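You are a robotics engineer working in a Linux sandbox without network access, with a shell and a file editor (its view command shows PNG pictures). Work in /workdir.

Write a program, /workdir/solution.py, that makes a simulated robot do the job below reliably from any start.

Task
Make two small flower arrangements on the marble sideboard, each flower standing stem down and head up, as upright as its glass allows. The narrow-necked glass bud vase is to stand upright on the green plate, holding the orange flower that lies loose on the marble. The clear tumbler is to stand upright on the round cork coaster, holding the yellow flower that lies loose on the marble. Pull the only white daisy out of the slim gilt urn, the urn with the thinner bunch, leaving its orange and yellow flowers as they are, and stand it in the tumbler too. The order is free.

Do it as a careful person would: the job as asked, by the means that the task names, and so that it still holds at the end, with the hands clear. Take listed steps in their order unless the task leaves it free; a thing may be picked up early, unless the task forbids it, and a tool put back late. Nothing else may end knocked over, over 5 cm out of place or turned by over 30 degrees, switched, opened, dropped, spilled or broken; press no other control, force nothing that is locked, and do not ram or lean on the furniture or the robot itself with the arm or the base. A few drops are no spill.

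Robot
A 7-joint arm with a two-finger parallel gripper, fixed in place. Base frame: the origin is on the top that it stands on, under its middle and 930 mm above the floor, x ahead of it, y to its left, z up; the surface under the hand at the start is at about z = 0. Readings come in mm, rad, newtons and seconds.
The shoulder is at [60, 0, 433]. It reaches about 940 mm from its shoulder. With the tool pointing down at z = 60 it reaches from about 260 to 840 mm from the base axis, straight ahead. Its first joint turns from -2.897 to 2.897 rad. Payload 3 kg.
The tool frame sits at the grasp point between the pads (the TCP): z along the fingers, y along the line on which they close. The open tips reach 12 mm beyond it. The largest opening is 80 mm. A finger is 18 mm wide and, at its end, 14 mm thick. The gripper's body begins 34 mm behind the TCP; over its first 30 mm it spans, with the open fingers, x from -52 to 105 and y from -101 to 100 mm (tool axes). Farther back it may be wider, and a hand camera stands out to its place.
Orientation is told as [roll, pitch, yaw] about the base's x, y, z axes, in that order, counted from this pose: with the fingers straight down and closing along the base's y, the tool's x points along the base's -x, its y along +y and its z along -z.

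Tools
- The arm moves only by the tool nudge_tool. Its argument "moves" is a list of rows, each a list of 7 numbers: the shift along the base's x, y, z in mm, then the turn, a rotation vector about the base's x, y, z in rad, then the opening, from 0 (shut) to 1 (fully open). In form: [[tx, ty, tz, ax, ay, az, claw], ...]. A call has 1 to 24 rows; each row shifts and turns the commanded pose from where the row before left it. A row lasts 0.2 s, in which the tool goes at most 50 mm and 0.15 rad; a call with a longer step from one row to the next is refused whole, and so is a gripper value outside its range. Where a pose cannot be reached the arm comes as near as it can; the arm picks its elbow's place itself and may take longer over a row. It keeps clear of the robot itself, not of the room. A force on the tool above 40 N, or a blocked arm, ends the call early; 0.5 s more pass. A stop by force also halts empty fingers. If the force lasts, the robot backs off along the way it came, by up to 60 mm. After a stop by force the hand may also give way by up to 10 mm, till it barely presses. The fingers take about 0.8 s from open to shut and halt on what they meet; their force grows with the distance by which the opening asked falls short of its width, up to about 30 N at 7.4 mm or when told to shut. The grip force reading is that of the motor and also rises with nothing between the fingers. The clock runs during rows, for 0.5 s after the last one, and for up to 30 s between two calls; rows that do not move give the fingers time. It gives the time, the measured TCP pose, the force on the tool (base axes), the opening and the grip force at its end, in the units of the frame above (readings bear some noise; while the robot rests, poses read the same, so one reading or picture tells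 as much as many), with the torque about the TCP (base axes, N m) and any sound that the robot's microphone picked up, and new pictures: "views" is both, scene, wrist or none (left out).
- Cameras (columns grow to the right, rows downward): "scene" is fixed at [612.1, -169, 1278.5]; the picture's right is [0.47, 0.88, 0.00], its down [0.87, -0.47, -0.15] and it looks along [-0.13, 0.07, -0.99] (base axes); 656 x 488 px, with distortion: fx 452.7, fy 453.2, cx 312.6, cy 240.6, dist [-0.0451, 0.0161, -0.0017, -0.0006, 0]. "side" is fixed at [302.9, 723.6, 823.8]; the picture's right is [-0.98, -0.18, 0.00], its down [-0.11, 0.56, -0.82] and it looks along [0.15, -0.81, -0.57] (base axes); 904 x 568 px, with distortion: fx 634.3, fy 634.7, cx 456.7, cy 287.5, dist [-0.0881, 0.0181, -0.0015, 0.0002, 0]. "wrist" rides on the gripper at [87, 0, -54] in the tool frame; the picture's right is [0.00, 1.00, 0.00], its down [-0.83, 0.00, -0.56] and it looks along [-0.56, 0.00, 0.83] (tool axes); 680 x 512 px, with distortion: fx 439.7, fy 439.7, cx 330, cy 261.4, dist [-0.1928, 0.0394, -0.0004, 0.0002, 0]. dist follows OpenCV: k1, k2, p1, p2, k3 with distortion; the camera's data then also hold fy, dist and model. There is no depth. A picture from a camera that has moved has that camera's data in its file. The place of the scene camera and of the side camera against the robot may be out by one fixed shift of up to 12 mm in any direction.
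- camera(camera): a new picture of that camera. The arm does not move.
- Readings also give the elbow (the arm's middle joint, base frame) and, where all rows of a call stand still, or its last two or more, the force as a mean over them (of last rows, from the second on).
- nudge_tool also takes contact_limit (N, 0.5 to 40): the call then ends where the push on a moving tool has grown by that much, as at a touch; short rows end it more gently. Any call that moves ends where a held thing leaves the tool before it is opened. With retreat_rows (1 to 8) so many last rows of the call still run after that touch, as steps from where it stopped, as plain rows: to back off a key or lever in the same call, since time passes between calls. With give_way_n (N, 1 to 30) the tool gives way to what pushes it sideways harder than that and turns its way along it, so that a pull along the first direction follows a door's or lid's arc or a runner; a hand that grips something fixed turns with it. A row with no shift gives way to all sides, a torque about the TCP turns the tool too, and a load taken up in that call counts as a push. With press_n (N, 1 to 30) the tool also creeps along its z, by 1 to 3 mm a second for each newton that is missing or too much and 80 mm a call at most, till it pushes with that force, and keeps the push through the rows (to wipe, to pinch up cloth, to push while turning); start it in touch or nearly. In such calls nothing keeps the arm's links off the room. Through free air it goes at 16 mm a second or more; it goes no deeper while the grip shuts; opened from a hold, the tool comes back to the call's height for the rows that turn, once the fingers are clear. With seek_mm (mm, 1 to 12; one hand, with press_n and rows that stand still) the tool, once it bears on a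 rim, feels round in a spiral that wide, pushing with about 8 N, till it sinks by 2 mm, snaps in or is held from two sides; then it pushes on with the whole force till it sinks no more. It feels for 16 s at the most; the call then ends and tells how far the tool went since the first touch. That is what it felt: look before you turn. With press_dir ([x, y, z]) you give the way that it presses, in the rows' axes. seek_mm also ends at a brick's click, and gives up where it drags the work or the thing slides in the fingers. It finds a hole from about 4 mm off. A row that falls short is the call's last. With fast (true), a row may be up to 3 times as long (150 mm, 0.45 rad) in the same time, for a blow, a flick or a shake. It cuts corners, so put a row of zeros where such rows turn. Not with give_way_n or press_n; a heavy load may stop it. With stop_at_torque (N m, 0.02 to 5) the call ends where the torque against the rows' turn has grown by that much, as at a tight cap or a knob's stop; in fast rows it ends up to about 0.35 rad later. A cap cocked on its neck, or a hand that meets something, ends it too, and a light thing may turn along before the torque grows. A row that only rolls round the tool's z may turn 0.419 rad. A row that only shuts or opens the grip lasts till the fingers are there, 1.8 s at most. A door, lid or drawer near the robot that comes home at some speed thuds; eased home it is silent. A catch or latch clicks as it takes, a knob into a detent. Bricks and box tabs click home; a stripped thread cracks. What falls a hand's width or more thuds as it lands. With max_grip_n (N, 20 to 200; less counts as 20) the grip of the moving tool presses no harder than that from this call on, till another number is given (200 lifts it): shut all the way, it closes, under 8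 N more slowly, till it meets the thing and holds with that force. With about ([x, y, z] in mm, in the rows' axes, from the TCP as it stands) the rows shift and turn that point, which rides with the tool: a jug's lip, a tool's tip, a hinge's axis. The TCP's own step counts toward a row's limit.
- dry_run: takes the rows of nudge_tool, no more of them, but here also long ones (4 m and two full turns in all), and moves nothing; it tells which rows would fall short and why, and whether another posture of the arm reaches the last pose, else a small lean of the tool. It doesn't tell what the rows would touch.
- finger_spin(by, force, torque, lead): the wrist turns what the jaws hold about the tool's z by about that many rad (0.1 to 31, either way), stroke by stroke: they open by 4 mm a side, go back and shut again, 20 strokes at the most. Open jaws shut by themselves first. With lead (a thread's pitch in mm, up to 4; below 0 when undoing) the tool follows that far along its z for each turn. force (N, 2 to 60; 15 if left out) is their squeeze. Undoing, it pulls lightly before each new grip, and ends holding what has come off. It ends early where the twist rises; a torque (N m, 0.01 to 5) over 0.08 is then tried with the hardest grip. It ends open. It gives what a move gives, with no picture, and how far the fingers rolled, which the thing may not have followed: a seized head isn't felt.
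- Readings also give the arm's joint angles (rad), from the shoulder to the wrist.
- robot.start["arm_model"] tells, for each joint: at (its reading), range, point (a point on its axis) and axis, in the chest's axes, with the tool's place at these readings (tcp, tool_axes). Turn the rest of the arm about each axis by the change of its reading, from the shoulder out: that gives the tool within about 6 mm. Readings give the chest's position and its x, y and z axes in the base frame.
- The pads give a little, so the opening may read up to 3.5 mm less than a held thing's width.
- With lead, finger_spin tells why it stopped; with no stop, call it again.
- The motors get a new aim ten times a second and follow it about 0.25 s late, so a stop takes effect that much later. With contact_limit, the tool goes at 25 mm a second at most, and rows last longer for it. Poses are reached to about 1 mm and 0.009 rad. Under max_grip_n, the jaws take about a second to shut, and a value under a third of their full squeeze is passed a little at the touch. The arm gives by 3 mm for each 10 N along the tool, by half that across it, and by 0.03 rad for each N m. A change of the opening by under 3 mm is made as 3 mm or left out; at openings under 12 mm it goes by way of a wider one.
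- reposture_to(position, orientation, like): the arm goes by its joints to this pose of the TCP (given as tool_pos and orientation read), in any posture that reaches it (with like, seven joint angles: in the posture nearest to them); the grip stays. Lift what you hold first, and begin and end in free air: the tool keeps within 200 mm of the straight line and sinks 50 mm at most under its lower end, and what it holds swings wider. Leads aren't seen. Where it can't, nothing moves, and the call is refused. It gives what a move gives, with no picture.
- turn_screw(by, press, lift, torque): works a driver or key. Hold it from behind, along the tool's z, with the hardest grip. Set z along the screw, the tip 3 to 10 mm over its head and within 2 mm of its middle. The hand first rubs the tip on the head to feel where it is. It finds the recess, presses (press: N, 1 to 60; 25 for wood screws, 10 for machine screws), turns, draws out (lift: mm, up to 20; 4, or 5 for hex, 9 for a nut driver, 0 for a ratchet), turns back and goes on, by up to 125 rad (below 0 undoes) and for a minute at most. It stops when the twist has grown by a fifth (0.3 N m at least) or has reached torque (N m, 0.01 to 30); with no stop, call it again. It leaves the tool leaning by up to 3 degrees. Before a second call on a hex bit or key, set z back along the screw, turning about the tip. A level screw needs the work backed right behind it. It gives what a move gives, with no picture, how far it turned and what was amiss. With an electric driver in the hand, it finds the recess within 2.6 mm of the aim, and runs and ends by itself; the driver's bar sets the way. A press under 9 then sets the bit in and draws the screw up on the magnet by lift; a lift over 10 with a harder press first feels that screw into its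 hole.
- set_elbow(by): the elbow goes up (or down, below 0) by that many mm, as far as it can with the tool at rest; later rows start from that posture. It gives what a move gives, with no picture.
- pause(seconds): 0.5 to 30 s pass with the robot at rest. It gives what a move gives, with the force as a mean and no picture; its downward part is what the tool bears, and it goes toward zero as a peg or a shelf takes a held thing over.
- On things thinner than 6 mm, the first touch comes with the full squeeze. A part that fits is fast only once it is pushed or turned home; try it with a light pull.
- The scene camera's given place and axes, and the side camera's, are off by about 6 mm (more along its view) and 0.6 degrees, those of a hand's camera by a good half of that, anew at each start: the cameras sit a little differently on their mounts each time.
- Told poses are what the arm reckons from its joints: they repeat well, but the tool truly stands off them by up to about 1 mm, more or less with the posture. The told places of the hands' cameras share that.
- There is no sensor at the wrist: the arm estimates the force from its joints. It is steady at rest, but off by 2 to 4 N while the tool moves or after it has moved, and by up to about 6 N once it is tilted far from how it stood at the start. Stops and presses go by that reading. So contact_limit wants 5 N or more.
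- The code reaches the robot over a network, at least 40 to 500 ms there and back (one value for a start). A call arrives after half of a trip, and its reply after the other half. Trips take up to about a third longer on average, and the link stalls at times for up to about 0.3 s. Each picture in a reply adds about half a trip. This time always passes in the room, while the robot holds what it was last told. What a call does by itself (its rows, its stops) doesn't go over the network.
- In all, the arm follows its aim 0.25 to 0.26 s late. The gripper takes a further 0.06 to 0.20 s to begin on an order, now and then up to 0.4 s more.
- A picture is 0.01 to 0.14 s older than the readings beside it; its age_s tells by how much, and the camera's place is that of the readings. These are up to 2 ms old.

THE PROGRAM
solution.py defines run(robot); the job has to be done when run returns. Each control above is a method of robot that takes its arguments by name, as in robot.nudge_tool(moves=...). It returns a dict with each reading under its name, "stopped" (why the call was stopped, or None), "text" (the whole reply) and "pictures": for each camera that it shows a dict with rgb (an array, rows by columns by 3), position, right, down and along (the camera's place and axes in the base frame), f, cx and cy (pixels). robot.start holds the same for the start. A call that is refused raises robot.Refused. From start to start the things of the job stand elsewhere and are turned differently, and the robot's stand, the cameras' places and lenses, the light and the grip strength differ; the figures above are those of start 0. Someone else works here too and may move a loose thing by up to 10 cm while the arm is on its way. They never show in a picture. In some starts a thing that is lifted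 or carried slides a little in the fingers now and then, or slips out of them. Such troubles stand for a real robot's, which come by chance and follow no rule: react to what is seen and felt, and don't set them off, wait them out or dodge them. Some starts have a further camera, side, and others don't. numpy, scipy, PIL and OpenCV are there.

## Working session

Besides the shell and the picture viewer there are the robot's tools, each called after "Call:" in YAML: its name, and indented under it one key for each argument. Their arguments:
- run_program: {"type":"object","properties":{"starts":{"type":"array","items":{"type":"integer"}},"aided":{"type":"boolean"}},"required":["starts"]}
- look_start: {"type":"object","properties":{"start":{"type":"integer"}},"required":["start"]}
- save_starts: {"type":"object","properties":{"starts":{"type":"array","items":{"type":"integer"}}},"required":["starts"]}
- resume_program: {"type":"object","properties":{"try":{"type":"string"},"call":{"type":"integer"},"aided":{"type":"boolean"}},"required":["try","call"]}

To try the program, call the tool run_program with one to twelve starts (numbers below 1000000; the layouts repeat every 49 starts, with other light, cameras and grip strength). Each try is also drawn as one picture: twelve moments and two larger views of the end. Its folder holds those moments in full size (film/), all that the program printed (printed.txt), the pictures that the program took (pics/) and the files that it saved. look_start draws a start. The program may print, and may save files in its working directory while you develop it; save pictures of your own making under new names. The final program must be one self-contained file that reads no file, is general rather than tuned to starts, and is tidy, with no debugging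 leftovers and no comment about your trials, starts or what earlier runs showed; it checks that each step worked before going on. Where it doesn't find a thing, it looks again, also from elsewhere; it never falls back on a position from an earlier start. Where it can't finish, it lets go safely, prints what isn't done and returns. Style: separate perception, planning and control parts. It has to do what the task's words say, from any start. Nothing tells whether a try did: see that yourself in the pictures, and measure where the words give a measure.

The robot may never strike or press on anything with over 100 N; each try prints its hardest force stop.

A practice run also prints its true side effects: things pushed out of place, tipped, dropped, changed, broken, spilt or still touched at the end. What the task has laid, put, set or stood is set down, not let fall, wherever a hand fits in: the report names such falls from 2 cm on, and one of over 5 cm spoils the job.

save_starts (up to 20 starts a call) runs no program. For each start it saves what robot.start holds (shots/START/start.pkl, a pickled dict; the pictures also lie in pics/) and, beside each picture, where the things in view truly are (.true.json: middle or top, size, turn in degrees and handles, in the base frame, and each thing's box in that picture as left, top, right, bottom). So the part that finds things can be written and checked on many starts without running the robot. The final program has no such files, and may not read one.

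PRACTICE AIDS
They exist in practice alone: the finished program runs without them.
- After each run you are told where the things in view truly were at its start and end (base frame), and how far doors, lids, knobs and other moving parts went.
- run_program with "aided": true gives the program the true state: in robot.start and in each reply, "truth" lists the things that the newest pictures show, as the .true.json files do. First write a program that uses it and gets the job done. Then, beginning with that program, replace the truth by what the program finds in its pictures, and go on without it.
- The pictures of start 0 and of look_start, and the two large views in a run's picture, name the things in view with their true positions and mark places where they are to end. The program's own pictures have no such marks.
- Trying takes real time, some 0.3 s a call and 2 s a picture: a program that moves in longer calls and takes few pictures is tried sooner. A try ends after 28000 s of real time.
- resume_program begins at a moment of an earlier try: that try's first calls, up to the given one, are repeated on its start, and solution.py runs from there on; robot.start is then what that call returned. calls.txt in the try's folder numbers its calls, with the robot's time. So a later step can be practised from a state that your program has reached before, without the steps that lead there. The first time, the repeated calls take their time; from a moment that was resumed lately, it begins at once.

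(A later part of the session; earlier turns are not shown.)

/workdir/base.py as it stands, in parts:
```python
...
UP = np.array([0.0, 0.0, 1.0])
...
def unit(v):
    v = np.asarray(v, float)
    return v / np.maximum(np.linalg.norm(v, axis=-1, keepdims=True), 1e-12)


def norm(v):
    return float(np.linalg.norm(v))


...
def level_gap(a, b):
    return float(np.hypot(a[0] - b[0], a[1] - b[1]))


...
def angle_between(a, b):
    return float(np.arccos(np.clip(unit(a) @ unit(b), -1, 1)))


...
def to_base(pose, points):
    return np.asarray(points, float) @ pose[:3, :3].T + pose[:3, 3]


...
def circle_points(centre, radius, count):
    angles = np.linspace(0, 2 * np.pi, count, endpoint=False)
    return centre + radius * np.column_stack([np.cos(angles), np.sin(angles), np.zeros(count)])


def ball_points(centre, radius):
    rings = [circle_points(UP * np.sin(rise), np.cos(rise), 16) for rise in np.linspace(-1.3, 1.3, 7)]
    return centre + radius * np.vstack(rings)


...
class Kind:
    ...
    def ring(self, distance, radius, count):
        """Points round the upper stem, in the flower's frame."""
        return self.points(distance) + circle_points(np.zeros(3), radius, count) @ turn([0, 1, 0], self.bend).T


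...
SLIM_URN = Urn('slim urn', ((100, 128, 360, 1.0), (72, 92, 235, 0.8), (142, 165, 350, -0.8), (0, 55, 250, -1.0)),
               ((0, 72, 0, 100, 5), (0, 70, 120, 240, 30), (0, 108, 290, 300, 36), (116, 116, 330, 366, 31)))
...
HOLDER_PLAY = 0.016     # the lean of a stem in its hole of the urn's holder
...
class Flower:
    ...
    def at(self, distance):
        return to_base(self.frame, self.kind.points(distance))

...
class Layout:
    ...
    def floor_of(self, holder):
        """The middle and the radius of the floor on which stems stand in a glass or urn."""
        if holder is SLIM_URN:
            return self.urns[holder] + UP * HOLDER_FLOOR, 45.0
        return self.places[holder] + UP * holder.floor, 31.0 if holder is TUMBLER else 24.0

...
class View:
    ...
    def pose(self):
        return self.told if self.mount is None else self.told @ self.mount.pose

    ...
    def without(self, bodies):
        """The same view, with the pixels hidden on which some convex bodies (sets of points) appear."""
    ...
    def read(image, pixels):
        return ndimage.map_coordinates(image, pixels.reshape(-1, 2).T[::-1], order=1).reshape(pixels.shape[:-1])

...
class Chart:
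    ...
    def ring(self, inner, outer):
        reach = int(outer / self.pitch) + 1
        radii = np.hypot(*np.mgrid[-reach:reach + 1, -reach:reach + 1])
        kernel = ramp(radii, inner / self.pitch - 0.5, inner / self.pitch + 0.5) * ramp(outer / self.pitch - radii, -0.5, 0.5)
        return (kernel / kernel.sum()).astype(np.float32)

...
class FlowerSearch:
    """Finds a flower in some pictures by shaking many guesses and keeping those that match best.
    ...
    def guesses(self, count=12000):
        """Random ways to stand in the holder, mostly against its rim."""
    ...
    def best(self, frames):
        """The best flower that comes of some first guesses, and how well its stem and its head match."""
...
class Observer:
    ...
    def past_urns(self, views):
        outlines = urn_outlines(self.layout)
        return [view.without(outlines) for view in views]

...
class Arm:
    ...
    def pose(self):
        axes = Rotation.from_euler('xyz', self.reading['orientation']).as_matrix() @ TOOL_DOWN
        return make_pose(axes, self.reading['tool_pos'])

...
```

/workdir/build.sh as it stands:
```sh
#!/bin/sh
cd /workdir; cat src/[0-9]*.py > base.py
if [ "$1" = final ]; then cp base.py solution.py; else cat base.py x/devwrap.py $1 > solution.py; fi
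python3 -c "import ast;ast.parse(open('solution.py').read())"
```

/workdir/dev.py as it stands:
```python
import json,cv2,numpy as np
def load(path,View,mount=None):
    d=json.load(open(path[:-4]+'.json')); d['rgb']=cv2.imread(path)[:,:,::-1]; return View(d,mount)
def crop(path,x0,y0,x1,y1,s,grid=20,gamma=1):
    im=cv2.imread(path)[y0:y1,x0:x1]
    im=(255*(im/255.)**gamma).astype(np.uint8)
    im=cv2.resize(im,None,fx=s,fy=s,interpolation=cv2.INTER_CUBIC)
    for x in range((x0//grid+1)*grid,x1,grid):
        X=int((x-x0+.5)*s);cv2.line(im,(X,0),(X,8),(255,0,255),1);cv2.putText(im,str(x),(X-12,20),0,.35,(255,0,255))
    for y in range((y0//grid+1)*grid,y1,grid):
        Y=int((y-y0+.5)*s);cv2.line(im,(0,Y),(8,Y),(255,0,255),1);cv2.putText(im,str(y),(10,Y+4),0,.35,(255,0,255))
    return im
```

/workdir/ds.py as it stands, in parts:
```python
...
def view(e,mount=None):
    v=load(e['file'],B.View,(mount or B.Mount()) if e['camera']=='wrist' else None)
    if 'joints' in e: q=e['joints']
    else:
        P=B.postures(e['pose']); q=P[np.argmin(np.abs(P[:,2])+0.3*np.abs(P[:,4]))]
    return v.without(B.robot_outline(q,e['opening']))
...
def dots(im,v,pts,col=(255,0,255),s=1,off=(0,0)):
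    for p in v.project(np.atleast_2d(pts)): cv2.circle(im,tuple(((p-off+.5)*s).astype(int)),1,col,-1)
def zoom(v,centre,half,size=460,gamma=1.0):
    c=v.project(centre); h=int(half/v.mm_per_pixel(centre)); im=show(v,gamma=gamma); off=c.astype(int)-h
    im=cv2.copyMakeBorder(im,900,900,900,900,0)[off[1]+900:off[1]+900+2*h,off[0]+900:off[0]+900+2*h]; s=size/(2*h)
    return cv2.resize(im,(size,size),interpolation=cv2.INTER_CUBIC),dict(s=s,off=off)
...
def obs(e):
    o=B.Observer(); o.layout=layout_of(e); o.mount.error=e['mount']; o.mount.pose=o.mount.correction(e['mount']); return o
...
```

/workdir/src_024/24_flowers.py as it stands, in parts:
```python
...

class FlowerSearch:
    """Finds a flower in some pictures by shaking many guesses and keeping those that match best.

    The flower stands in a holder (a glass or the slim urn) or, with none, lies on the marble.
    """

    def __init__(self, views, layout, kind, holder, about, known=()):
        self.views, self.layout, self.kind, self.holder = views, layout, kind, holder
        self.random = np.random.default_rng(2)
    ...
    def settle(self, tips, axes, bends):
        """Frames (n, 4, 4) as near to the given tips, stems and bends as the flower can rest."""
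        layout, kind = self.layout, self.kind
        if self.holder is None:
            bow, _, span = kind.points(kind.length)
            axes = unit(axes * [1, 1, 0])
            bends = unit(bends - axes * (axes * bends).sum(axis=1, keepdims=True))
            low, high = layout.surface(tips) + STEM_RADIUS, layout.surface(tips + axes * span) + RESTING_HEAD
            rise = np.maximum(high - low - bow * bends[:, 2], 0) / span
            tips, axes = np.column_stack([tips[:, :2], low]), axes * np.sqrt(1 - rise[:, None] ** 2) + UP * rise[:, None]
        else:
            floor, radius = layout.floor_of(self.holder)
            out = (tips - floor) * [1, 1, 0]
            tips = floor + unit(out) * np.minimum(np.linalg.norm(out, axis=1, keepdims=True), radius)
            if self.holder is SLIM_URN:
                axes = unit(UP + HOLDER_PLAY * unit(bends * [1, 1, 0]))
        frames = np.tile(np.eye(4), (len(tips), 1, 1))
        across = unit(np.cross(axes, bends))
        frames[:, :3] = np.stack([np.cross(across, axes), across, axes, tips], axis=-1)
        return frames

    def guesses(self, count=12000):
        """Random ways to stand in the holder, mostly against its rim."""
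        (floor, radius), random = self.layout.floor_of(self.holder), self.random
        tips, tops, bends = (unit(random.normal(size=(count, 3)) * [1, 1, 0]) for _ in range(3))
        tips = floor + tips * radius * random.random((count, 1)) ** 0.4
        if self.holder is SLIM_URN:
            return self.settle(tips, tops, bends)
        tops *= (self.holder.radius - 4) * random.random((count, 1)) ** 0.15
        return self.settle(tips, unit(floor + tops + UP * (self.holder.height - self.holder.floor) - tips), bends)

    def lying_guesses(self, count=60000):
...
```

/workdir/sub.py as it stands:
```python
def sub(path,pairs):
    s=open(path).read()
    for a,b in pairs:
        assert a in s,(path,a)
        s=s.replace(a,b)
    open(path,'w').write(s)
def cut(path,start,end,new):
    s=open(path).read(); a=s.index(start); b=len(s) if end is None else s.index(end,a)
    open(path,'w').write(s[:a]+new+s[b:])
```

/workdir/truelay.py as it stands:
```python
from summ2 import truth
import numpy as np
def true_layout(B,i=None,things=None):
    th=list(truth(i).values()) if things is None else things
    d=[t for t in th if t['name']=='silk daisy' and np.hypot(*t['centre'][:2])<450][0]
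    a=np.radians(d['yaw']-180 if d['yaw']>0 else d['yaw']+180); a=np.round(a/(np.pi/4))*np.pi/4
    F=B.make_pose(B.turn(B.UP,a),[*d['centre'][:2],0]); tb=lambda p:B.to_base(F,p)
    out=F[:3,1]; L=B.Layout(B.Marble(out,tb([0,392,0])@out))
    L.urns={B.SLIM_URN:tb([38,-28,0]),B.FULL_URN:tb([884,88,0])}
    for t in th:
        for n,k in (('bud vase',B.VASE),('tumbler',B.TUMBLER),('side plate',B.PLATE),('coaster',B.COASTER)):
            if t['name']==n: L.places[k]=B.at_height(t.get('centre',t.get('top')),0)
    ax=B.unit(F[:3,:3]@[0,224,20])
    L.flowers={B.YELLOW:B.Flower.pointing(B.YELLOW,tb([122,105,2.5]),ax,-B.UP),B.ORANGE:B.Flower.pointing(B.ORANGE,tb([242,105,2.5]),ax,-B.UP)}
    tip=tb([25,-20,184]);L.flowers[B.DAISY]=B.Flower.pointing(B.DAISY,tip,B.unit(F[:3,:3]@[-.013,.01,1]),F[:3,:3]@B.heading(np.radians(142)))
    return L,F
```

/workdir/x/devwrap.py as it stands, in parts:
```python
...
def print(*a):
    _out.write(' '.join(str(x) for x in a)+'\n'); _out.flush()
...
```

```bash
cd /workdir && cat ds.py t7.py; cat src/20_camera* | sed -n 1,150p
```

```text
import base as B, numpy as np, cv2, glob, pickle, time, lg
from dev import load
from truelay import true_layout
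np.set_printoptions(precision=1,suppress=True,linewidth=220)
def shot_view(i,cam='scene'):
    s=pickle.load(open(f'shots/{i}/start.pkl','rb')); v=B.View(s['pictures'][cam]); return v.without(B.robot_outline(np.array(s['joint angles']),80))
def view(e,mount=None):
    v=load(e['file'],B.View,(mount or B.Mount()) if e['camera']=='wrist' else None)
    if 'joints' in e: q=e['joints']
    else:
        P=B.postures(e['pose']); q=P[np.argmin(np.abs(P[:,2])+0.3*np.abs(P[:,4]))]
    return v.without(B.robot_outline(q,e['opening']))
RUNS=['runs/017_start%d'%i for i in range(1,7)]+['runs/016_start1','runs/016_start2']
def num(r): return int(r.split('start')[1])
SURV=[r for r in sorted(glob.glob('runs/018_start*'),key=num)]+RUNS[:6]
def survey_views(r,mount=None):
    log=lg.read(r); seen={}
    for e in log:
        if e['label'][:5] in('looko','scene') and e['label'] not in seen: seen[e['label']]=e
    return [view(e,mount) for e in seen.values()]
def true_mount(r):
    m=B.Mount(); m.error=pickle.load(open('mounts.pkl','rb'))[r]; m.pose=m.correction(m.error); return m
def show(v,gain=170,gamma=1.0):
    return (255*np.clip(v.rgb*gain/255,0,1)**gamma).astype(np.uint8)[:,:,::-1].copy()
def dots(im,v,pts,col=(255,0,255),s=1,off=(0,0)):
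    for p in v.project(np.atleast_2d(pts)): cv2.circle(im,tuple(((p-off+.5)*s).astype(int)),1,col,-1)
def zoom(v,centre,half,size=460,gamma=1.0):
    c=v.project(centre); h=int(half/v.mm_per_pixel(centre)); im=show(v,gamma=gamma); off=c.astype(int)-h
    im=cv2.copyMakeBorder(im,900,900,900,900,0)[off[1]+900:off[1]+900+2*h,off[0]+900:off[0]+900+2*h]; s=size/(2*h)
    return cv2.resize(im,(size,size),interpolation=cv2.INTER_CUBIC),dict(s=s,off=off)
def layout_of(e):
    T={t.name:t for t in B.THINGS+(B.SWAY,)}
    return B.Layout(B.Marble(*e['marble']),{T[k]:v for k,v in e['urns'].items()},{T[k]:v for k,v in e['places'].items()},{T[k]:B.Flower(T[k],v) for k,v in e['flowers'].items()})
def obs(e):
    o=B.Observer(); o.layout=layout_of(e); o.mount.error=e['mount']; o.mount.pose=o.mount.correction(e['mount']); return o
def leg_gaps(m): return [round(float(B.hand_clearance(B.to_base(l.pose,l.hand.balls[:,:3]),l.room,l.hand))) for l in m.legs]
from ds import *
import sys
np.set_printoptions(precision=1)
def edge_of(ch):
    def f(view):
        light=B.blurred(np.log(ch(view.rgb)+0.05),1.0)
        slope=cv2.Scharr(light,-1,1,0,scale=1/32)+1j*cv2.Scharr(light,-1,0,1,scale=1/32)
        e=slope**2/(np.abs(slope)**2+0.015**2); return np.dstack([e.real,e.imag]).astype(np.float32)
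    return f
D=[]
for r in sorted(glob.glob('runs/024_start*'))+['runs/022_start1','runs/022_start2']:
    log=lg.read(r); ks=[k for k,e in enumerate(log) if e['held']=='white daisy']
    k0=ks[0]; seq=[]
    for k in ks[1:12]:
        if log[k]['flower'] is None or (seq and k-seq[-1]>1): break
        seq.append(k)
    D.append((r,view(log[k0],obs(log[k0]).mount),log[k0]['pose'],B.Flower(B.DAISY,log[seq[0]]['flower']),[(log[k],view(log[k],obs(log[k0]).mount)) for k in seq if 'follow' in log[k]['label']]))
def truth(e,f):
    t=[t for t in e['things'] if t['name']=='silk daisy'][0]; return round(B._deg(f.moved(e['pose']))-t['tilt'],1) if 0 else round(np.degrees(B.angle_between(f.moved(e['pose']).axis,B.UP))-t['tilt'],1)
def test(name,make):
    print('==',name)
    for r,v0,pose,held,seq in D:
        T=make(v0,pose,held); S=[];E=[];M=[]
        for e,v in seq:
            f,m=T.follow(v); S.append(T.slide[[0,2]]*[1,57.3]); E.append(truth(e,f)); M.append(m)
        S=np.array(S); print(r[-8:],'x',S[:,0],'turn',S[:,1],'err',np.array(E),'m %.2f'%min(M))
if __name__=='__main__':
    B.HeadTracker.LIKELY=np.array([4.0,0.25,0.12,0.005,0.03])
    B.edge_field=edge_of(lambda c:c[:,:,2]); test('blue z.25',B.HeadTracker)
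# =============================================================================
# Perception: pictures
# =============================================================================

def ramp(value, low, high):
    """0 at low, 1 at high, straight between."""
    return np.clip((value - low) / (high - low), 0, 1)


def within(value, low, high, edge):
    return ramp(value, low - edge, low) * ramp(value, high + edge, high)


def blurred(image, sigma):
    return cv2.GaussianBlur(image, (0, 0), sigma)


def white_balanced(rgb):
    """A picture scaled so that the marble, or whatever else is pale, is neutral and of brightness 1."""
    pixels = rgb[::4, ::4].reshape(-1, 3) + np.float32(1)
    high, low = pixels.max(axis=1), pixels.min(axis=1)
    pale = pixels[(low > 0.66 * high) & (high > 90) & (high < 250)]
    if len(pale) < 50:
        return (rgb + np.float32(1)) / np.float32(170)
    white = np.median(pale / pale.mean(axis=1, keepdims=True), axis=0) * np.median(pale)
    return np.minimum((rgb + 1.0) / white, 256 / white.max()).astype(np.float32)


@dataclass
class Sightings:
    """The wrist camera's sights of a circle's centre while it stood still: told poses, and rays in the camera's frame."""
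    height: float
    poses: list = field(default_factory=list)
    rays: list = field(default_factory=list)

    def hits(self, correction):
        """Where the rays meet the circle's level, and one over the noise of each."""
        poses = np.array(self.poses) @ correction
        rays = np.einsum('nij,nj->ni', poses[:, :3, :3], self.rays)
        lengths = (self.height - poses[:, 2, 3]) / rays[:, 2]
        return poses[:, :2, 3] + rays[:, :2] * lengths[:, None], -rays[:, 2] / (0.4 + lengths / 700)


class Mount:
    """How the wrist camera truly sits against its told place, learned from circles seen from several sides."""

    SPREAD = np.array([3.0] * 3 + [0.005] * 3)

    def __init__(self):
        self.error, self.pose, self.series = np.zeros(6), np.eye(4), []

    @staticmethod
    def correction(error):
        return make_pose(Rotation.from_rotvec(error[3:]).as_matrix(), error[:3])

    def misses(self, error):
        """By how many times their noise the rays of each series miss their common centre."""
        misses = [error / self.SPREAD]
        for sightings in self.series:
            hits, weights = sightings.hits(self.correction(error))
            misses.append(((hits - np.average(hits, 0, weights ** 2)) * weights[:, None]).ravel())
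        return np.concatenate(misses)

    def adjust(self):
        self.error = optimize.least_squares(self.misses, self.error, x_scale=self.SPREAD, loss='soft_l1').x
        self.pose = self.correction(self.error)


class View:
    """A picture with its camera, and maps of how well each pixel matches a material."""

    def __init__(self, picture, mount=None):
        self.rgb = white_balanced(np.asarray(picture['rgb'])[:, :, :3])
        axes = Rotation.from_matrix(np.column_stack([picture['right'], picture['down'], picture['along']]))
        self.told, self.mount = make_pose(axes.as_matrix(), picture['position']), mount
        self.trust = 0.25 if mount is None else 1.0     # a fixed camera's place is known only roughly
        self.focal = np.array([picture['f'], picture.get('fy', picture['f'])], float)
        self.middle = np.array([picture['cx'], picture['cy']], float)
        self.dist = np.array(picture.get('dist', np.zeros(5)), float)
        self.size = np.array(self.rgb.shape[1::-1])
        self.widest = np.abs(self.undistort(np.array([[0, 0], [0, 1], [1, 0], [1, 1]]) * self.size)).max(axis=0) * 1.05
        self.open = np.pad(np.ones(self.size[::-1] - 4, np.float32), 2)

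    @property
    def pose(self):
        return self.told if self.mount is None else self.told @ self.mount.pose

    @property
    def eye(self):
        return self.pose[:3, 3]

    def distort(self, flat):
        k1, k2, p1, p2, k3 = self.dist
        x, y = flat[..., 0], flat[..., 1]
        r2 = x * x + y * y
        gain = 1 + r2 * (k1 + r2 * (k2 + r2 * k3))
        return np.stack([x * gain + 2 * p1 * x * y + p2 * (r2 + 2 * x * x),
                         y * gain + 2 * p2 * x * y + p1 * (r2 + 2 * y * y)], axis=-1)

    def undistort(self, pixels):
        target = (np.asarray(pixels, float) - self.middle) / self.focal
        flat = target.copy()
        for _ in range(20):
            flat = np.clip(flat + target - self.distort(flat), -1.6, 1.6)
        return flat

    def project(self, points):
        """Pixels (column, row) of points; those out of sight fall just outside the picture."""
        local = to_local(self.pose, points)
        flat = np.clip(local[..., :2] / np.maximum(local[..., 2:], 1e-3), -self.widest, self.widest)
        return self.distort(flat) * self.focal + self.middle

    def rays(self, pixels):
        flat = self.undistort(pixels)
        return unit(np.concatenate([flat, np.ones_like(flat[..., :1])], axis=-1)) @ self.pose[:3, :3].T

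    def on_level(self, point, z):
        """Where the sight of a point meets the level plane at height z."""
        return self.eye + (point - self.eye) * (z - self.eye[2]) / (point[2] - self.eye[2])

    def mm_per_pixel(self, points):
        return np.linalg.norm(points - self.eye, axis=-1) / self.focal[0]

    def without(self, bodies):
        """The same view, with the pixels hidden on which some convex bodies (sets of points) appear."""
        view = copy.copy(self)
        view.open = self.open.copy()
        for points in bodies:
            ahead = points[to_local(self.pose, points)[:, 2] > 15]
            if len(ahead) > len(points) / 2:
                cv2.fillConvexPoly(view.open, cv2.convexHull(self.project(ahead).astype(np.int32)), 0.0)
        return view

    @staticmethod
    def read(image, pixels):
        return ndimage.map_coordinates(image, pixels.reshape(-1, 2).T[::-1], order=1).reshape(pixels.shape[:-1])

    def sample(self, image, points):
        """A map's values at points, and how far each point is in open sight."""
        pixels = self.project(points)
        return self.read(image, pixels), self.read(self.open, pixels)

    def shows(self, points):
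        return self.read(self.open, self.project(points)) > 0.99

    @cached_property
    def hsv(self):
        return cv2.split(cv2.cvtColor(blurred(self.rgb, 0.7), cv2.COLOR_RGB2HSV))

    @cached_property
```

```bash
cd /workdir && sed -n 150,203p src/20_camera*; cat > t10.py <<'E'
from ds import *
G=[]   # groups of views of flowers in the tumbler
for r in sorted(glob.glob('runs/02[2-5]_start*')):
    try: L=lg.read(r)
    except Exception as x: continue
    for k,(a,b) in enumerate(zip(L,L[1:])):
        if a['held'] or b['held'] or not all(e['label'].split()[-1] in('look<locate','look<study') for e in (a,b)) or 'tumbler' not in b['places']: continue
        if a['label'].split()[-1]!=b['label'].split()[-1] or (G and G[-1][0]==r and G[-1][1]==k-1): continue
        c=b['places']['tumbler']
        T=[[t for t in e['things'] if 'silk' in t['name'] and 'centre' in t and B.level_gap(t['centre'],c)<110 and 60<t['centre'][2]<200] for e in (a,b)]
        if T[1] and len(T[0])==len(T[1]) and all(B.angle_between(view(e).pose[:3,2],c+B.UP*130-view(e).eye)<0.35 for e in (a,b)): G.append((r,k,[a,b],T[1]))
pickle.dump(G,open('inglass.pkl','wb'))
for i,g in enumerate(G): print(i,g[0][5:],g[1],[(t['name'][-5:],t['tilt']) for t in g[3]],end=' | ')
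E
python t10.py
```

```text
    @cached_property
    def light(self):
        return self.rgb.mean(axis=2)

    @cached_property
    def marble(self):
        _, saturation, value = self.hsv
        return ramp(saturation, 0.16, 0.09) * ramp(value, 0.3, 0.5)

    @cached_property
    def glaze(self):
        hue, saturation, value = self.hsv
        return within(hue, 100, 140, 20) * ramp(saturation, 0.05, 0.36) * ramp(value, 0.12, 0.25)

    @cached_property
    def cork(self):
        hue, saturation, value = self.hsv
        return within(hue, 22, 42, 10) * ramp(saturation, 0.05, 0.36) * ramp(saturation, 0.72, 0.6) * ramp(value, 0.25, 0.45)

    @cached_property
    def petal(self):
        hue, saturation, value = self.hsv
        return within(hue, 15, 47, 4) * ramp(saturation, 0.62, 0.78) * ramp(value, 0.1, 0.25)

    @cached_property
    def discs(self):
        """The middles of daisies, yellow spots amid white: column, row and radius in pixels."""
        hue, saturation, value = self.hsv
        yellow = (hue > 30) & (hue < 60) & (saturation > 0.66) & (value > 0.15)
        _, _, stats, middles = cv2.connectedComponentsWithStats(yellow.astype(np.uint8))
        white, found = ramp(saturation, 0.3, 0.2) * ramp(value, 0.15, 0.3), []
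        for (_, _, width, height, area), middle in zip(stats[1:], middles[1:]):
            radius = max(width, height) / 2
            if area > 12 and area > 1.2 * radius ** 2:
                around = np.sort(self.read(white, middle + circle_points(np.zeros(3), 1.45 * radius + 1.5, 16)[:, :2]))
                if around[2:].mean() > 0.85:
                    found.append((*middle, radius))
        return np.array(found).reshape(-1, 3)

    def dark_lines(self, width):
        """How much darker than their surroundings the lines up to so many pixels wide are, as a share."""
        size = 2 * int(width / 2 + 2) + 1
        light = blurred(self.light, 0.6)
        return 1 - light / cv2.morphologyEx(light, cv2.MORPH_CLOSE, cv2.getStructuringElement(cv2.MORPH_ELLIPSE, (size, size)))

    def stems(self, scale):
        """Stems seen at so many mm per pixel: from near they are green, from afar just thin and dark."""
        hue, saturation, value = self.hsv
        green = within(hue, 62, 104, 8) * ramp(saturation, 0.25, 0.45) * ramp(value, 0.6, 0.42)
        warm = ramp(hue, 58, 48) * ramp(saturation, 0.25, 0.4)
        thin = ramp(self.dark_lines(3 * STEM_RADIUS / scale), 0.15, 0.6) * (1 - warm)
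        return np.maximum(green, thin).astype(np.float32)


0 022_start1 30 [('igold', 39)] | 1 022_start1 32 [('igold', 39)] | 2 022_start1 44 [('igold', 40)] | 3 022_start1 46 [('igold', 40)] | 4 022_start1 57 [('igold', 39)] | 5 022_start1 59 [('igold', 39)] | 6 022_start1 70 [('igold', 40)] | 7 022_start1 72 [('igold', 40)] | 8 022_start1 84 [('igold', 39)] | 9 022_start1 99 [('igold', 39)] | 10 022_start1 153 [('igold', 39)] | 11 022_start2 31 [('igold', 6)] | 12 022_start2 47 [('daisy', 9), ('igold', 43)] | 13 022_start2 49 [('daisy', 9), ('igold', 43)] | 14 022_start2 62 [('daisy', 9)] | 15 023_start1 28 [('igold', 39)] | 16 023_start1 30 [('igold', 39)] | 17 023_start1 47 [('igold', 3)] | 18 023_start1 49 [('igold', 3)] | 19 023_start1 65 [('igold', 3)] | 20 023_start1 67 [('igold', 3)] | 21 023_start1 84 [('igold', 6)] | 22 023_start1 86 [('igold', 6)] | 23 023_start2 32 [('igold', 39)] | 24 023_start2 34 [('igold', 39)] | 25 023_start2 51 [('igold', 4)] | 26 023_start2 53 [('igold', 4)] | 27 023_start2 69 [('igold', 4)] | 28 023_start2 71 [('igold', 4)] | 29 023_start2 87 [('igold', 7)] | 30 023_start2 89 [('igold', 7)] | 31 023_start3 27 [('igold', 4)] | 32 023_start3 29 [('igold', 4)] | 33 023_start3 45 [('igold', 5)] | 34 023_start3 47 [('igold', 5)] | 35 023_start3 63 [('igold', 3)] | 36 023_start3 65 [('igold', 3)] | 37 023_start3 81 [('igold', 40)] | 38 023_start3 83 [('igold', 40)] | 39 024_start1 39 [('igold', 3)] | 40 024_start1 54 [('daisy', 10), ('igold', 4)] | 41 024_start1 69 [('daisy', 10), ('igold', 4)] | 42 024_start1 71 [('daisy', 10), ('igold', 4)] | 43 024_start2 31 [('igold', 4)] | 44 024_start2 46 [('daisy', 40), ('igold', 42)] | 45 024_start2 48 [('daisy', 40), ('igold', 42)] | 46 024_start2 59 [('daisy', 40), ('igold', 42)] | 47 024_start2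 61 [('daisy', 40), ('igold', 42)] | 48 024_start3 32 [('igold', 4)] | 49 024_start3 54 [('daisy', 40), ('igold', 39)] | 50 024_start3 56 [('daisy', 40), ('igold', 39)] | 51 024_start3 64 [('daisy', 39), ('igold', 5)] | 52 024_start3 66 [('daisy', 39), ('igold', 5)] | 53 024_start3 77 [('daisy', 39), ('igold', 37)] | 54 024_start3 79 [('daisy', 39), ('igold', 37)] | 55 024_start3 81 [('daisy', 39), ('igold', 37)] | 56 024_start3 83 [('daisy', 39), ('igold', 37)] | 57 024_start3 89 [('daisy', 39), ('igold', 39)] | 58 024_start3 91 [('daisy', 39), ('igold', 39)] | 59 024_start3 99 [('daisy', 39), ('igold', 4)] | 60 024_start3 101 [('daisy', 39), ('igold', 4)] | 61 024_start3 113 [('igold', 7)] | 62 024_start3 115 [('igold', 7)] | 63 024_start3 122 [('igold', 7)] | 64 024_start3 137 [('igold', 7)] | 65 024_start3 178 [('igold', 7)] | 66 024_start4 32 [('igold', 6)] | 67 024_start4 47 [('igold', 6)] | 68 024_start4 89 [('igold', 6)] | 69 024_start5 29 [('igold', 3)] | 70 024_start5 42 [('daisy', 40), ('igold', 45)] | 71 024_start5 44 [('daisy', 40), ('igold', 45)] | 72 024_start5 46 [('daisy', 40), ('igold', 45)] | 73 024_start5 48 [('daisy', 40), ('igold', 45)] | 74 024_start5 50 [('daisy', 40), ('igold', 45)] | 75 024_start5 52 [('daisy', 40), ('igold', 45)] | 76 024_start5 63 [('daisy', 40), ('igold', 45)] | 77 024_start5 65 [('daisy', 40), ('igold', 45)] | 78 024_start5 76 [('daisy', 40), ('igold', 45)] | 79 024_start5 78 [('daisy', 40), ('igold', 45)] | 80 024_start5 101 [('daisy', 40), ('igold', 45)] | 81 024_start6 30 [('igold', 3)] | 82 024_start6 44 [('daisy', 10), ('igold', 45)] | 83 024_start6 46 [('daisy', 10), ('igold', 45)] | 84 024_start6 48 [('daisy', 10), ('igold', 45)] | 85 024_start6 50 [('daisy', 10), ('igold', 45)] | 86 024_start6 65 [('daisy', 10), ('igold',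 45)] | 87 025_start1 76 [('igold', 39)] | 88 025_start1 78 [('igold', 39)] | 89 025_start6 47 [('igold', 39)] | 90 025_start6 49 [('igold', 39)] | 91 025_start6 87 [('igold', 44)] | 92 025_start6 89 [('igold', 44)] | 93 025_start6 110 [('igold', 39)] | 94 025_start6 112 [('igold', 39)] | 95 025_start6 157 [('igold', 42)] | 96 025_start6 159 [('igold', 42)] | 97 025_start6 176 [('igold', 42)] | 98 025_start6 178 [('igold', 42)] | 99 025_start6 198 [('igold', 46)] | 100 025_start6 200 [('igold', 46)] | 101 025_start6 203 [('igold', 46)] | 102 025_start6 205 [('igold', 46)] | 
```

```bash
cd /workdir && cp base.py base_old.py && cat > t11.py <<'E'
from ds import *
import sys
G=pickle.load(open('inglass.pkl','rb'))
def one(g,Bm=B,draw=False):
    r,k,es,T=g; o=obs(es[1]); V=[view(e,o.mount) for e in es]; o.layout.flowers={}; res=[]
    for t in sorted(T,key=lambda t:'daisy' not in t['name']):
        K=B.DAISY if 'daisy' in t['name'] else B.YELLOW
        others=list(o.layout.flowers.values())
        heads=[B.ball_points(x.head,B.HEAD_RADIUS) for x in others]
        vs=[v.without(heads) for v in o.past_urns(V)]
        S=B.FlowerSearch(vs,o.layout,K,B.TUMBLER,o.layout.floor_of(B.TUMBLER)[0]+B.UP*180,others)
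        f,st,hd=S.best(S.guesses()); c=B.to_base(f.frame,[29,0,136] if K is B.DAISY else [0,0,114.5])
        res.append((K,t['tilt'],np.degrees(B.angle_between(f.axis,B.UP))-t['tilt'],B.norm(c-t['centre']),st,hd,f))
        if hd>.4 and st>.3: o.layout.flowers[K]=f
    return res,V,o
if __name__=='__main__':
    idx=eval(sys.argv[1]); E=[]
    for i in idx:
        for K,tt,e,d,st,hd,f in one(G[i])[0]:
            E.append((e,d)); print(f'{i}{K.name[0]}{tt}: {e:+.1f} {d:.0f} ({st:.2f} {hd:.2f})',end=' | ',flush=True)
    E=np.abs(E); print('\nmedian',np.median(E,0),'p90',np.percentile(E,90,axis=0))
E
echo '[0,2,4,8,12,15,17,21,23,29,37,40,41,44,46,49,51,53,55,57,59,70,72,76,80,82,84,87,89,91,92,93,94,95,96,97,98,99,100,102]' > idx.txt; time python t11.py "$(cat idx.txt)"
```

```text
0y39: -0.2 1 (0.68 0.74) | 2y40: -2.0 2 (0.71 0.75) | 4y39: -0.5 2 (0.71 0.76) | 8y39: -0.7 1 (0.70 0.76) | 12w9: +0.2 3 (0.68 0.60) | 12y43: -4.5 6 (0.59 0.65) | 15y39: -0.5 1 (0.69 0.83) | 17y3: -0.1 1 (0.72 0.94) | 21y6: +0.1 0 (0.73 0.94) | 23y39: -0.4 4 (0.66 0.75) | 29y7: -0.8 4 (0.78 0.91) | 37y40: -1.2 2 (0.74 0.79) | 40w10: +0.2 2 (0.75 0.68) | 40y4: -1.0 1 (0.82 0.77) | 41w10: +0.5 3 (0.71 0.83) | 41y4: -0.1 1 (0.79 0.70) | 44w40: -2.2 3 (0.64 0.00) | 44y42: -2.3 9 (0.60 0.82) | 46w40: -1.7 3 (0.67 0.00) | 46y42: -1.9 9 (0.63 0.81) | 49w40: -0.1 5 (0.55 0.97) | 49y39: -3.0 4 (0.67 0.58) | 51w39: -1.1 6 (0.67 0.50) | 51y5: +0.9 2 (0.73 0.85) | 53w39: -1.8 9 (0.48 0.98) | 53y37: -1.2 2 (0.62 0.65) | 55w39: -1.8 3 (0.66 0.83) | 55y37: -0.7 1 (0.65 0.60) | 57w39: -0.5 6 (0.69 0.50) | 57y39: -1.7 1 (0.59 0.75) | 59w39: -0.8 3 (0.70 0.50) | 59y4: -1.1 3 (0.78 0.82) | 70w40: -1.5 9 (0.65 0.83) | 70y45: -7.9 8 (0.45 0.80) | 72w40: -2.4 57 (0.65 0.00) | 72y45: -7.9 5 (0.47 0.55) | 76w40: -0.5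 7 (0.50 0.45) | 76y45: -7.6 11 (0.42 0.64) | 80w40: -0.1 4 (0.61 0.91) | 80y45: -6.4 11 (0.50 0.81) | 82w10: +0.2 6 (0.72 0.86) | 82y45: -7.1 8 (0.39 0.75) | 84w10: +0.5 4 (0.77 0.82) | 84y45: -6.7 13 (0.43 0.77) | 87y39: -0.4 1 (0.68 0.84) | 89y39: -1.3 2 (0.75 0.74) | 91y44: -4.9 9 (0.37 0.84) | 92y44: -6.5 3 (0.56 0.56) | 93y39: -5.4 8 (0.64 0.51) | 94y39: -3.7 7 (0.53 0.67) | 95y42: -4.2 3 (0.61 0.59) | 96y42: -2.9 5 (0.61 0.55) | 97y42: -6.6 2 (0.57 0.66) | 98y42: -6.1 2 (0.56 0.65) | 99y46: -9.7 4 (0.47 0.68) | 100y46: -8.5 10 (0.45 0.54) | 102y46: -9.3 7 (0.44 0.66) | 
median [1.5 3.6] p90 [7.3 9.2]
real	0m37.459s
user	0m36.452s
sys	0m0.766s
```

```bash
cd /workdir && cat > e2.py <<'E'
from sub import *
sub('src/24_flowers.py',[
("""            out = (tips - floor) * [1, 1, 0]
            tips = floor + unit(out) * np.minimum(np.linalg.norm(out, axis=1, keepdims=True), radius)
            if self.holder is SLIM_URN:
                axes = unit(UP + HOLDER_PLAY * unit(bends * [1, 1, 0]))
""","""            if self.holder is SLIM_URN:
                tips, axes = floor + in_ring(tips - floor, 0, radius), unit(UP + HOLDER_PLAY * unit(bends * [1, 1, 0]))
            else:       # the stem rests on the rim; if it lies low, its tip may have ridden up the wall
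                tips, depth = tips - floor, self.holder.height - self.holder.floor
                tops = tips + axes * (depth - tips[:, 2:]) / np.maximum(axes[:, 2:], 0.3)
                tops = in_ring(tops, self.holder.radius - 6.5, self.holder.radius - 2.5) + UP * depth
                ridden = np.clip(tips[:, 2:], 0, 25) * (axes[:, 2:] < 0.8)
                tips = in_ring(tips, np.minimum(ridden, 1) * (radius - 3), radius + 1) + UP * ridden
                tips, axes = floor + tips, unit(tops - tips)
"""),
("""        tops *= (self.holder.radius - 4) * random.random((count, 1)) ** 0.15
        return self.settle(tips, unit(floor + tops + UP * (self.holder.height - self.holder.floor) - tips), bends)
""","""        tops = floor + tops * (self.holder.radius - 4.5) + UP * (self.holder.height - self.holder.floor)
        tips += UP * random.normal(size=(count, 1)).clip(0) * 10
        return self.settle(tips, unit(tops - tips), bends)
"""),
("Random ways to stand in the holder, mostly against its rim.","Random ways to stand in the holder."),
("class FlowerSearch:",'''def in_ring(offsets, inner, outer):
    """Level offsets, made longer or shorter till they end within a ring."""
    offsets = offsets * [1, 1, 0]
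    return unit(offsets) * np.clip(np.linalg.norm(offsets, axis=1, keepdims=True), inner, outer)


class FlowerSearch:'''),
])
E
python e2.py; ./build.sh; python t11.py "$(cat idx.txt)"
```

```text
0y39: -0.4 1 (0.68 0.74) | 2y40: -0.5 2 (0.72 0.75) | 4y39: -0.3 2 (0.71 0.76) | 8y39: -0.1 1 (0.71 0.76) | 12w9: +0.3 3 (0.67 0.60) | 12y43: -0.8 5 (0.66 0.66) | 15y39: -0.5 1 (0.69 0.83) | 17y3: -0.2 1 (0.72 0.94) | 21y6: +0.1 0 (0.73 0.94) | 23y39: +0.0 4 (0.66 0.75) | 29y7: -1.0 4 (0.78 0.91) | 37y40: -0.6 1 (0.75 0.80) | 40w10: +0.2 2 (0.75 0.68) | 40y4: -1.2 1 (0.82 0.77) | 41w10: +0.5 3 (0.72 0.83) | 41y4: -0.3 1 (0.79 0.70) | 44w40: +0.7 14 (0.73 0.00) | 44y42: -1.8 8 (0.60 0.83) | 46w40: +0.9 13 (0.72 0.00) | 46y42: -1.3 6 (0.61 0.82) | 49w40: +2.5 5 (0.48 0.99) | 49y39: +0.1 7 (0.47 0.64) | 51w39: +0.6 39 (0.65 0.83) | 51y5: +1.8 3 (0.66 0.86) | 53w39: -1.8 12 (0.46 1.00) | 53y37: -2.4 8 (0.59 0.52) | 55w39: -1.6 3 (0.65 0.83) | 55y37: +0.1 2 (0.65 0.61) | 57w39: -0.3 6 (0.68 0.50) | 57y39: -1.4 3 (0.47 0.68) | 59w39: -0.7 5 (0.69 0.50) | 59y4: -1.2 3 (0.79 0.82) | 70w40: +1.2 7 (0.56 0.83) | 70y45: -1.6 1 (0.65 0.83) | 72w40: +2.5 12 (0.76 0.00) | 72y45: +0.1 1 (0.71 0.61) | 76w40: +1.5 7 (0.67 0.49) | 76y45: +0.7 2 (0.68 0.63) | 80w40: +0.4 2 (0.59 0.92) | 80y45: -1.3 2 (0.71 0.87) | 82w10: +0.0 4 (0.74 0.85) | 82y45: -1.6 1 (0.67 0.79) | 84w10: +0.8 3 (0.78 0.84) | 84y45: -0.6 2 (0.69 0.87) | 87y39: -0.1 1 (0.68 0.84) | 89y39: -1.0 2 (0.75 0.74) | 91y44: -2.0 4 (0.55 0.83) | 92y44: -0.9 1 (0.75 0.61) | 93y39: -1.4 12 (0.42 0.47) | 94y39: -4.2 15 (0.48 0.60) | 95y42: -0.4 2 (0.76 0.67) | 96y42: -0.4 1 (0.78 0.73) | 97y42: -1.3 2 (0.74 0.69) | 98y42: -1.6 2 (0.71 0.67) | 99y46: -1.7 1 (0.71 0.67) | 100y46: -1.3 1 (0.75 0.58) | 102y46: -1.3 1 (0.70 0.65) | 
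median [0.8 2.5] p90 [ 1.8 11.9]
```

```bash
cd /workdir && cat > t12.py <<'E'
from t11 import *
rows=[]
for i in eval(sys.argv[1]):
    res,V,o=one(G[i]); c=o.layout.places[B.TUMBLER]; T=[t for t in G[i][2][1]['things'] if t['name']=='tumbler' and 'centre' in t]
    print(i,'glass err',c-T[0]['centre'])
    for v in V:
        im,z=zoom(v,c+B.UP*125,175,400,0.75)
        dots(im,v,B.circle_points(c+B.UP*91.2,38.8,24),(255,0,0),**z)
        for K,*_,f in res: dots(im,v,f.at(np.linspace(0,K.length,14)),**z)
        cv2.putText(im,str(i),(5,20),0,.7,(0,0,255),2); rows.append(im)
cv2.imwrite('o.png',np.vstack([np.hstack(rows[k:k+4]) for k in range(0,len(rows),4)]))
E
python t12.py "[93,94,57,51,44,72]"
```

```text
93 glass err [ 10.1  -6.6 -46. ]
94 glass err [  7.3  -5.3 -46. ]
57 glass err [ -1.   -1.1 -46. ]
51 glass err [ -1.4   5.5 -46. ]
44 glass err [ -0.8  -5.4 -46. ]
72 glass err [ -0.7  -1.3 -46. ]
```

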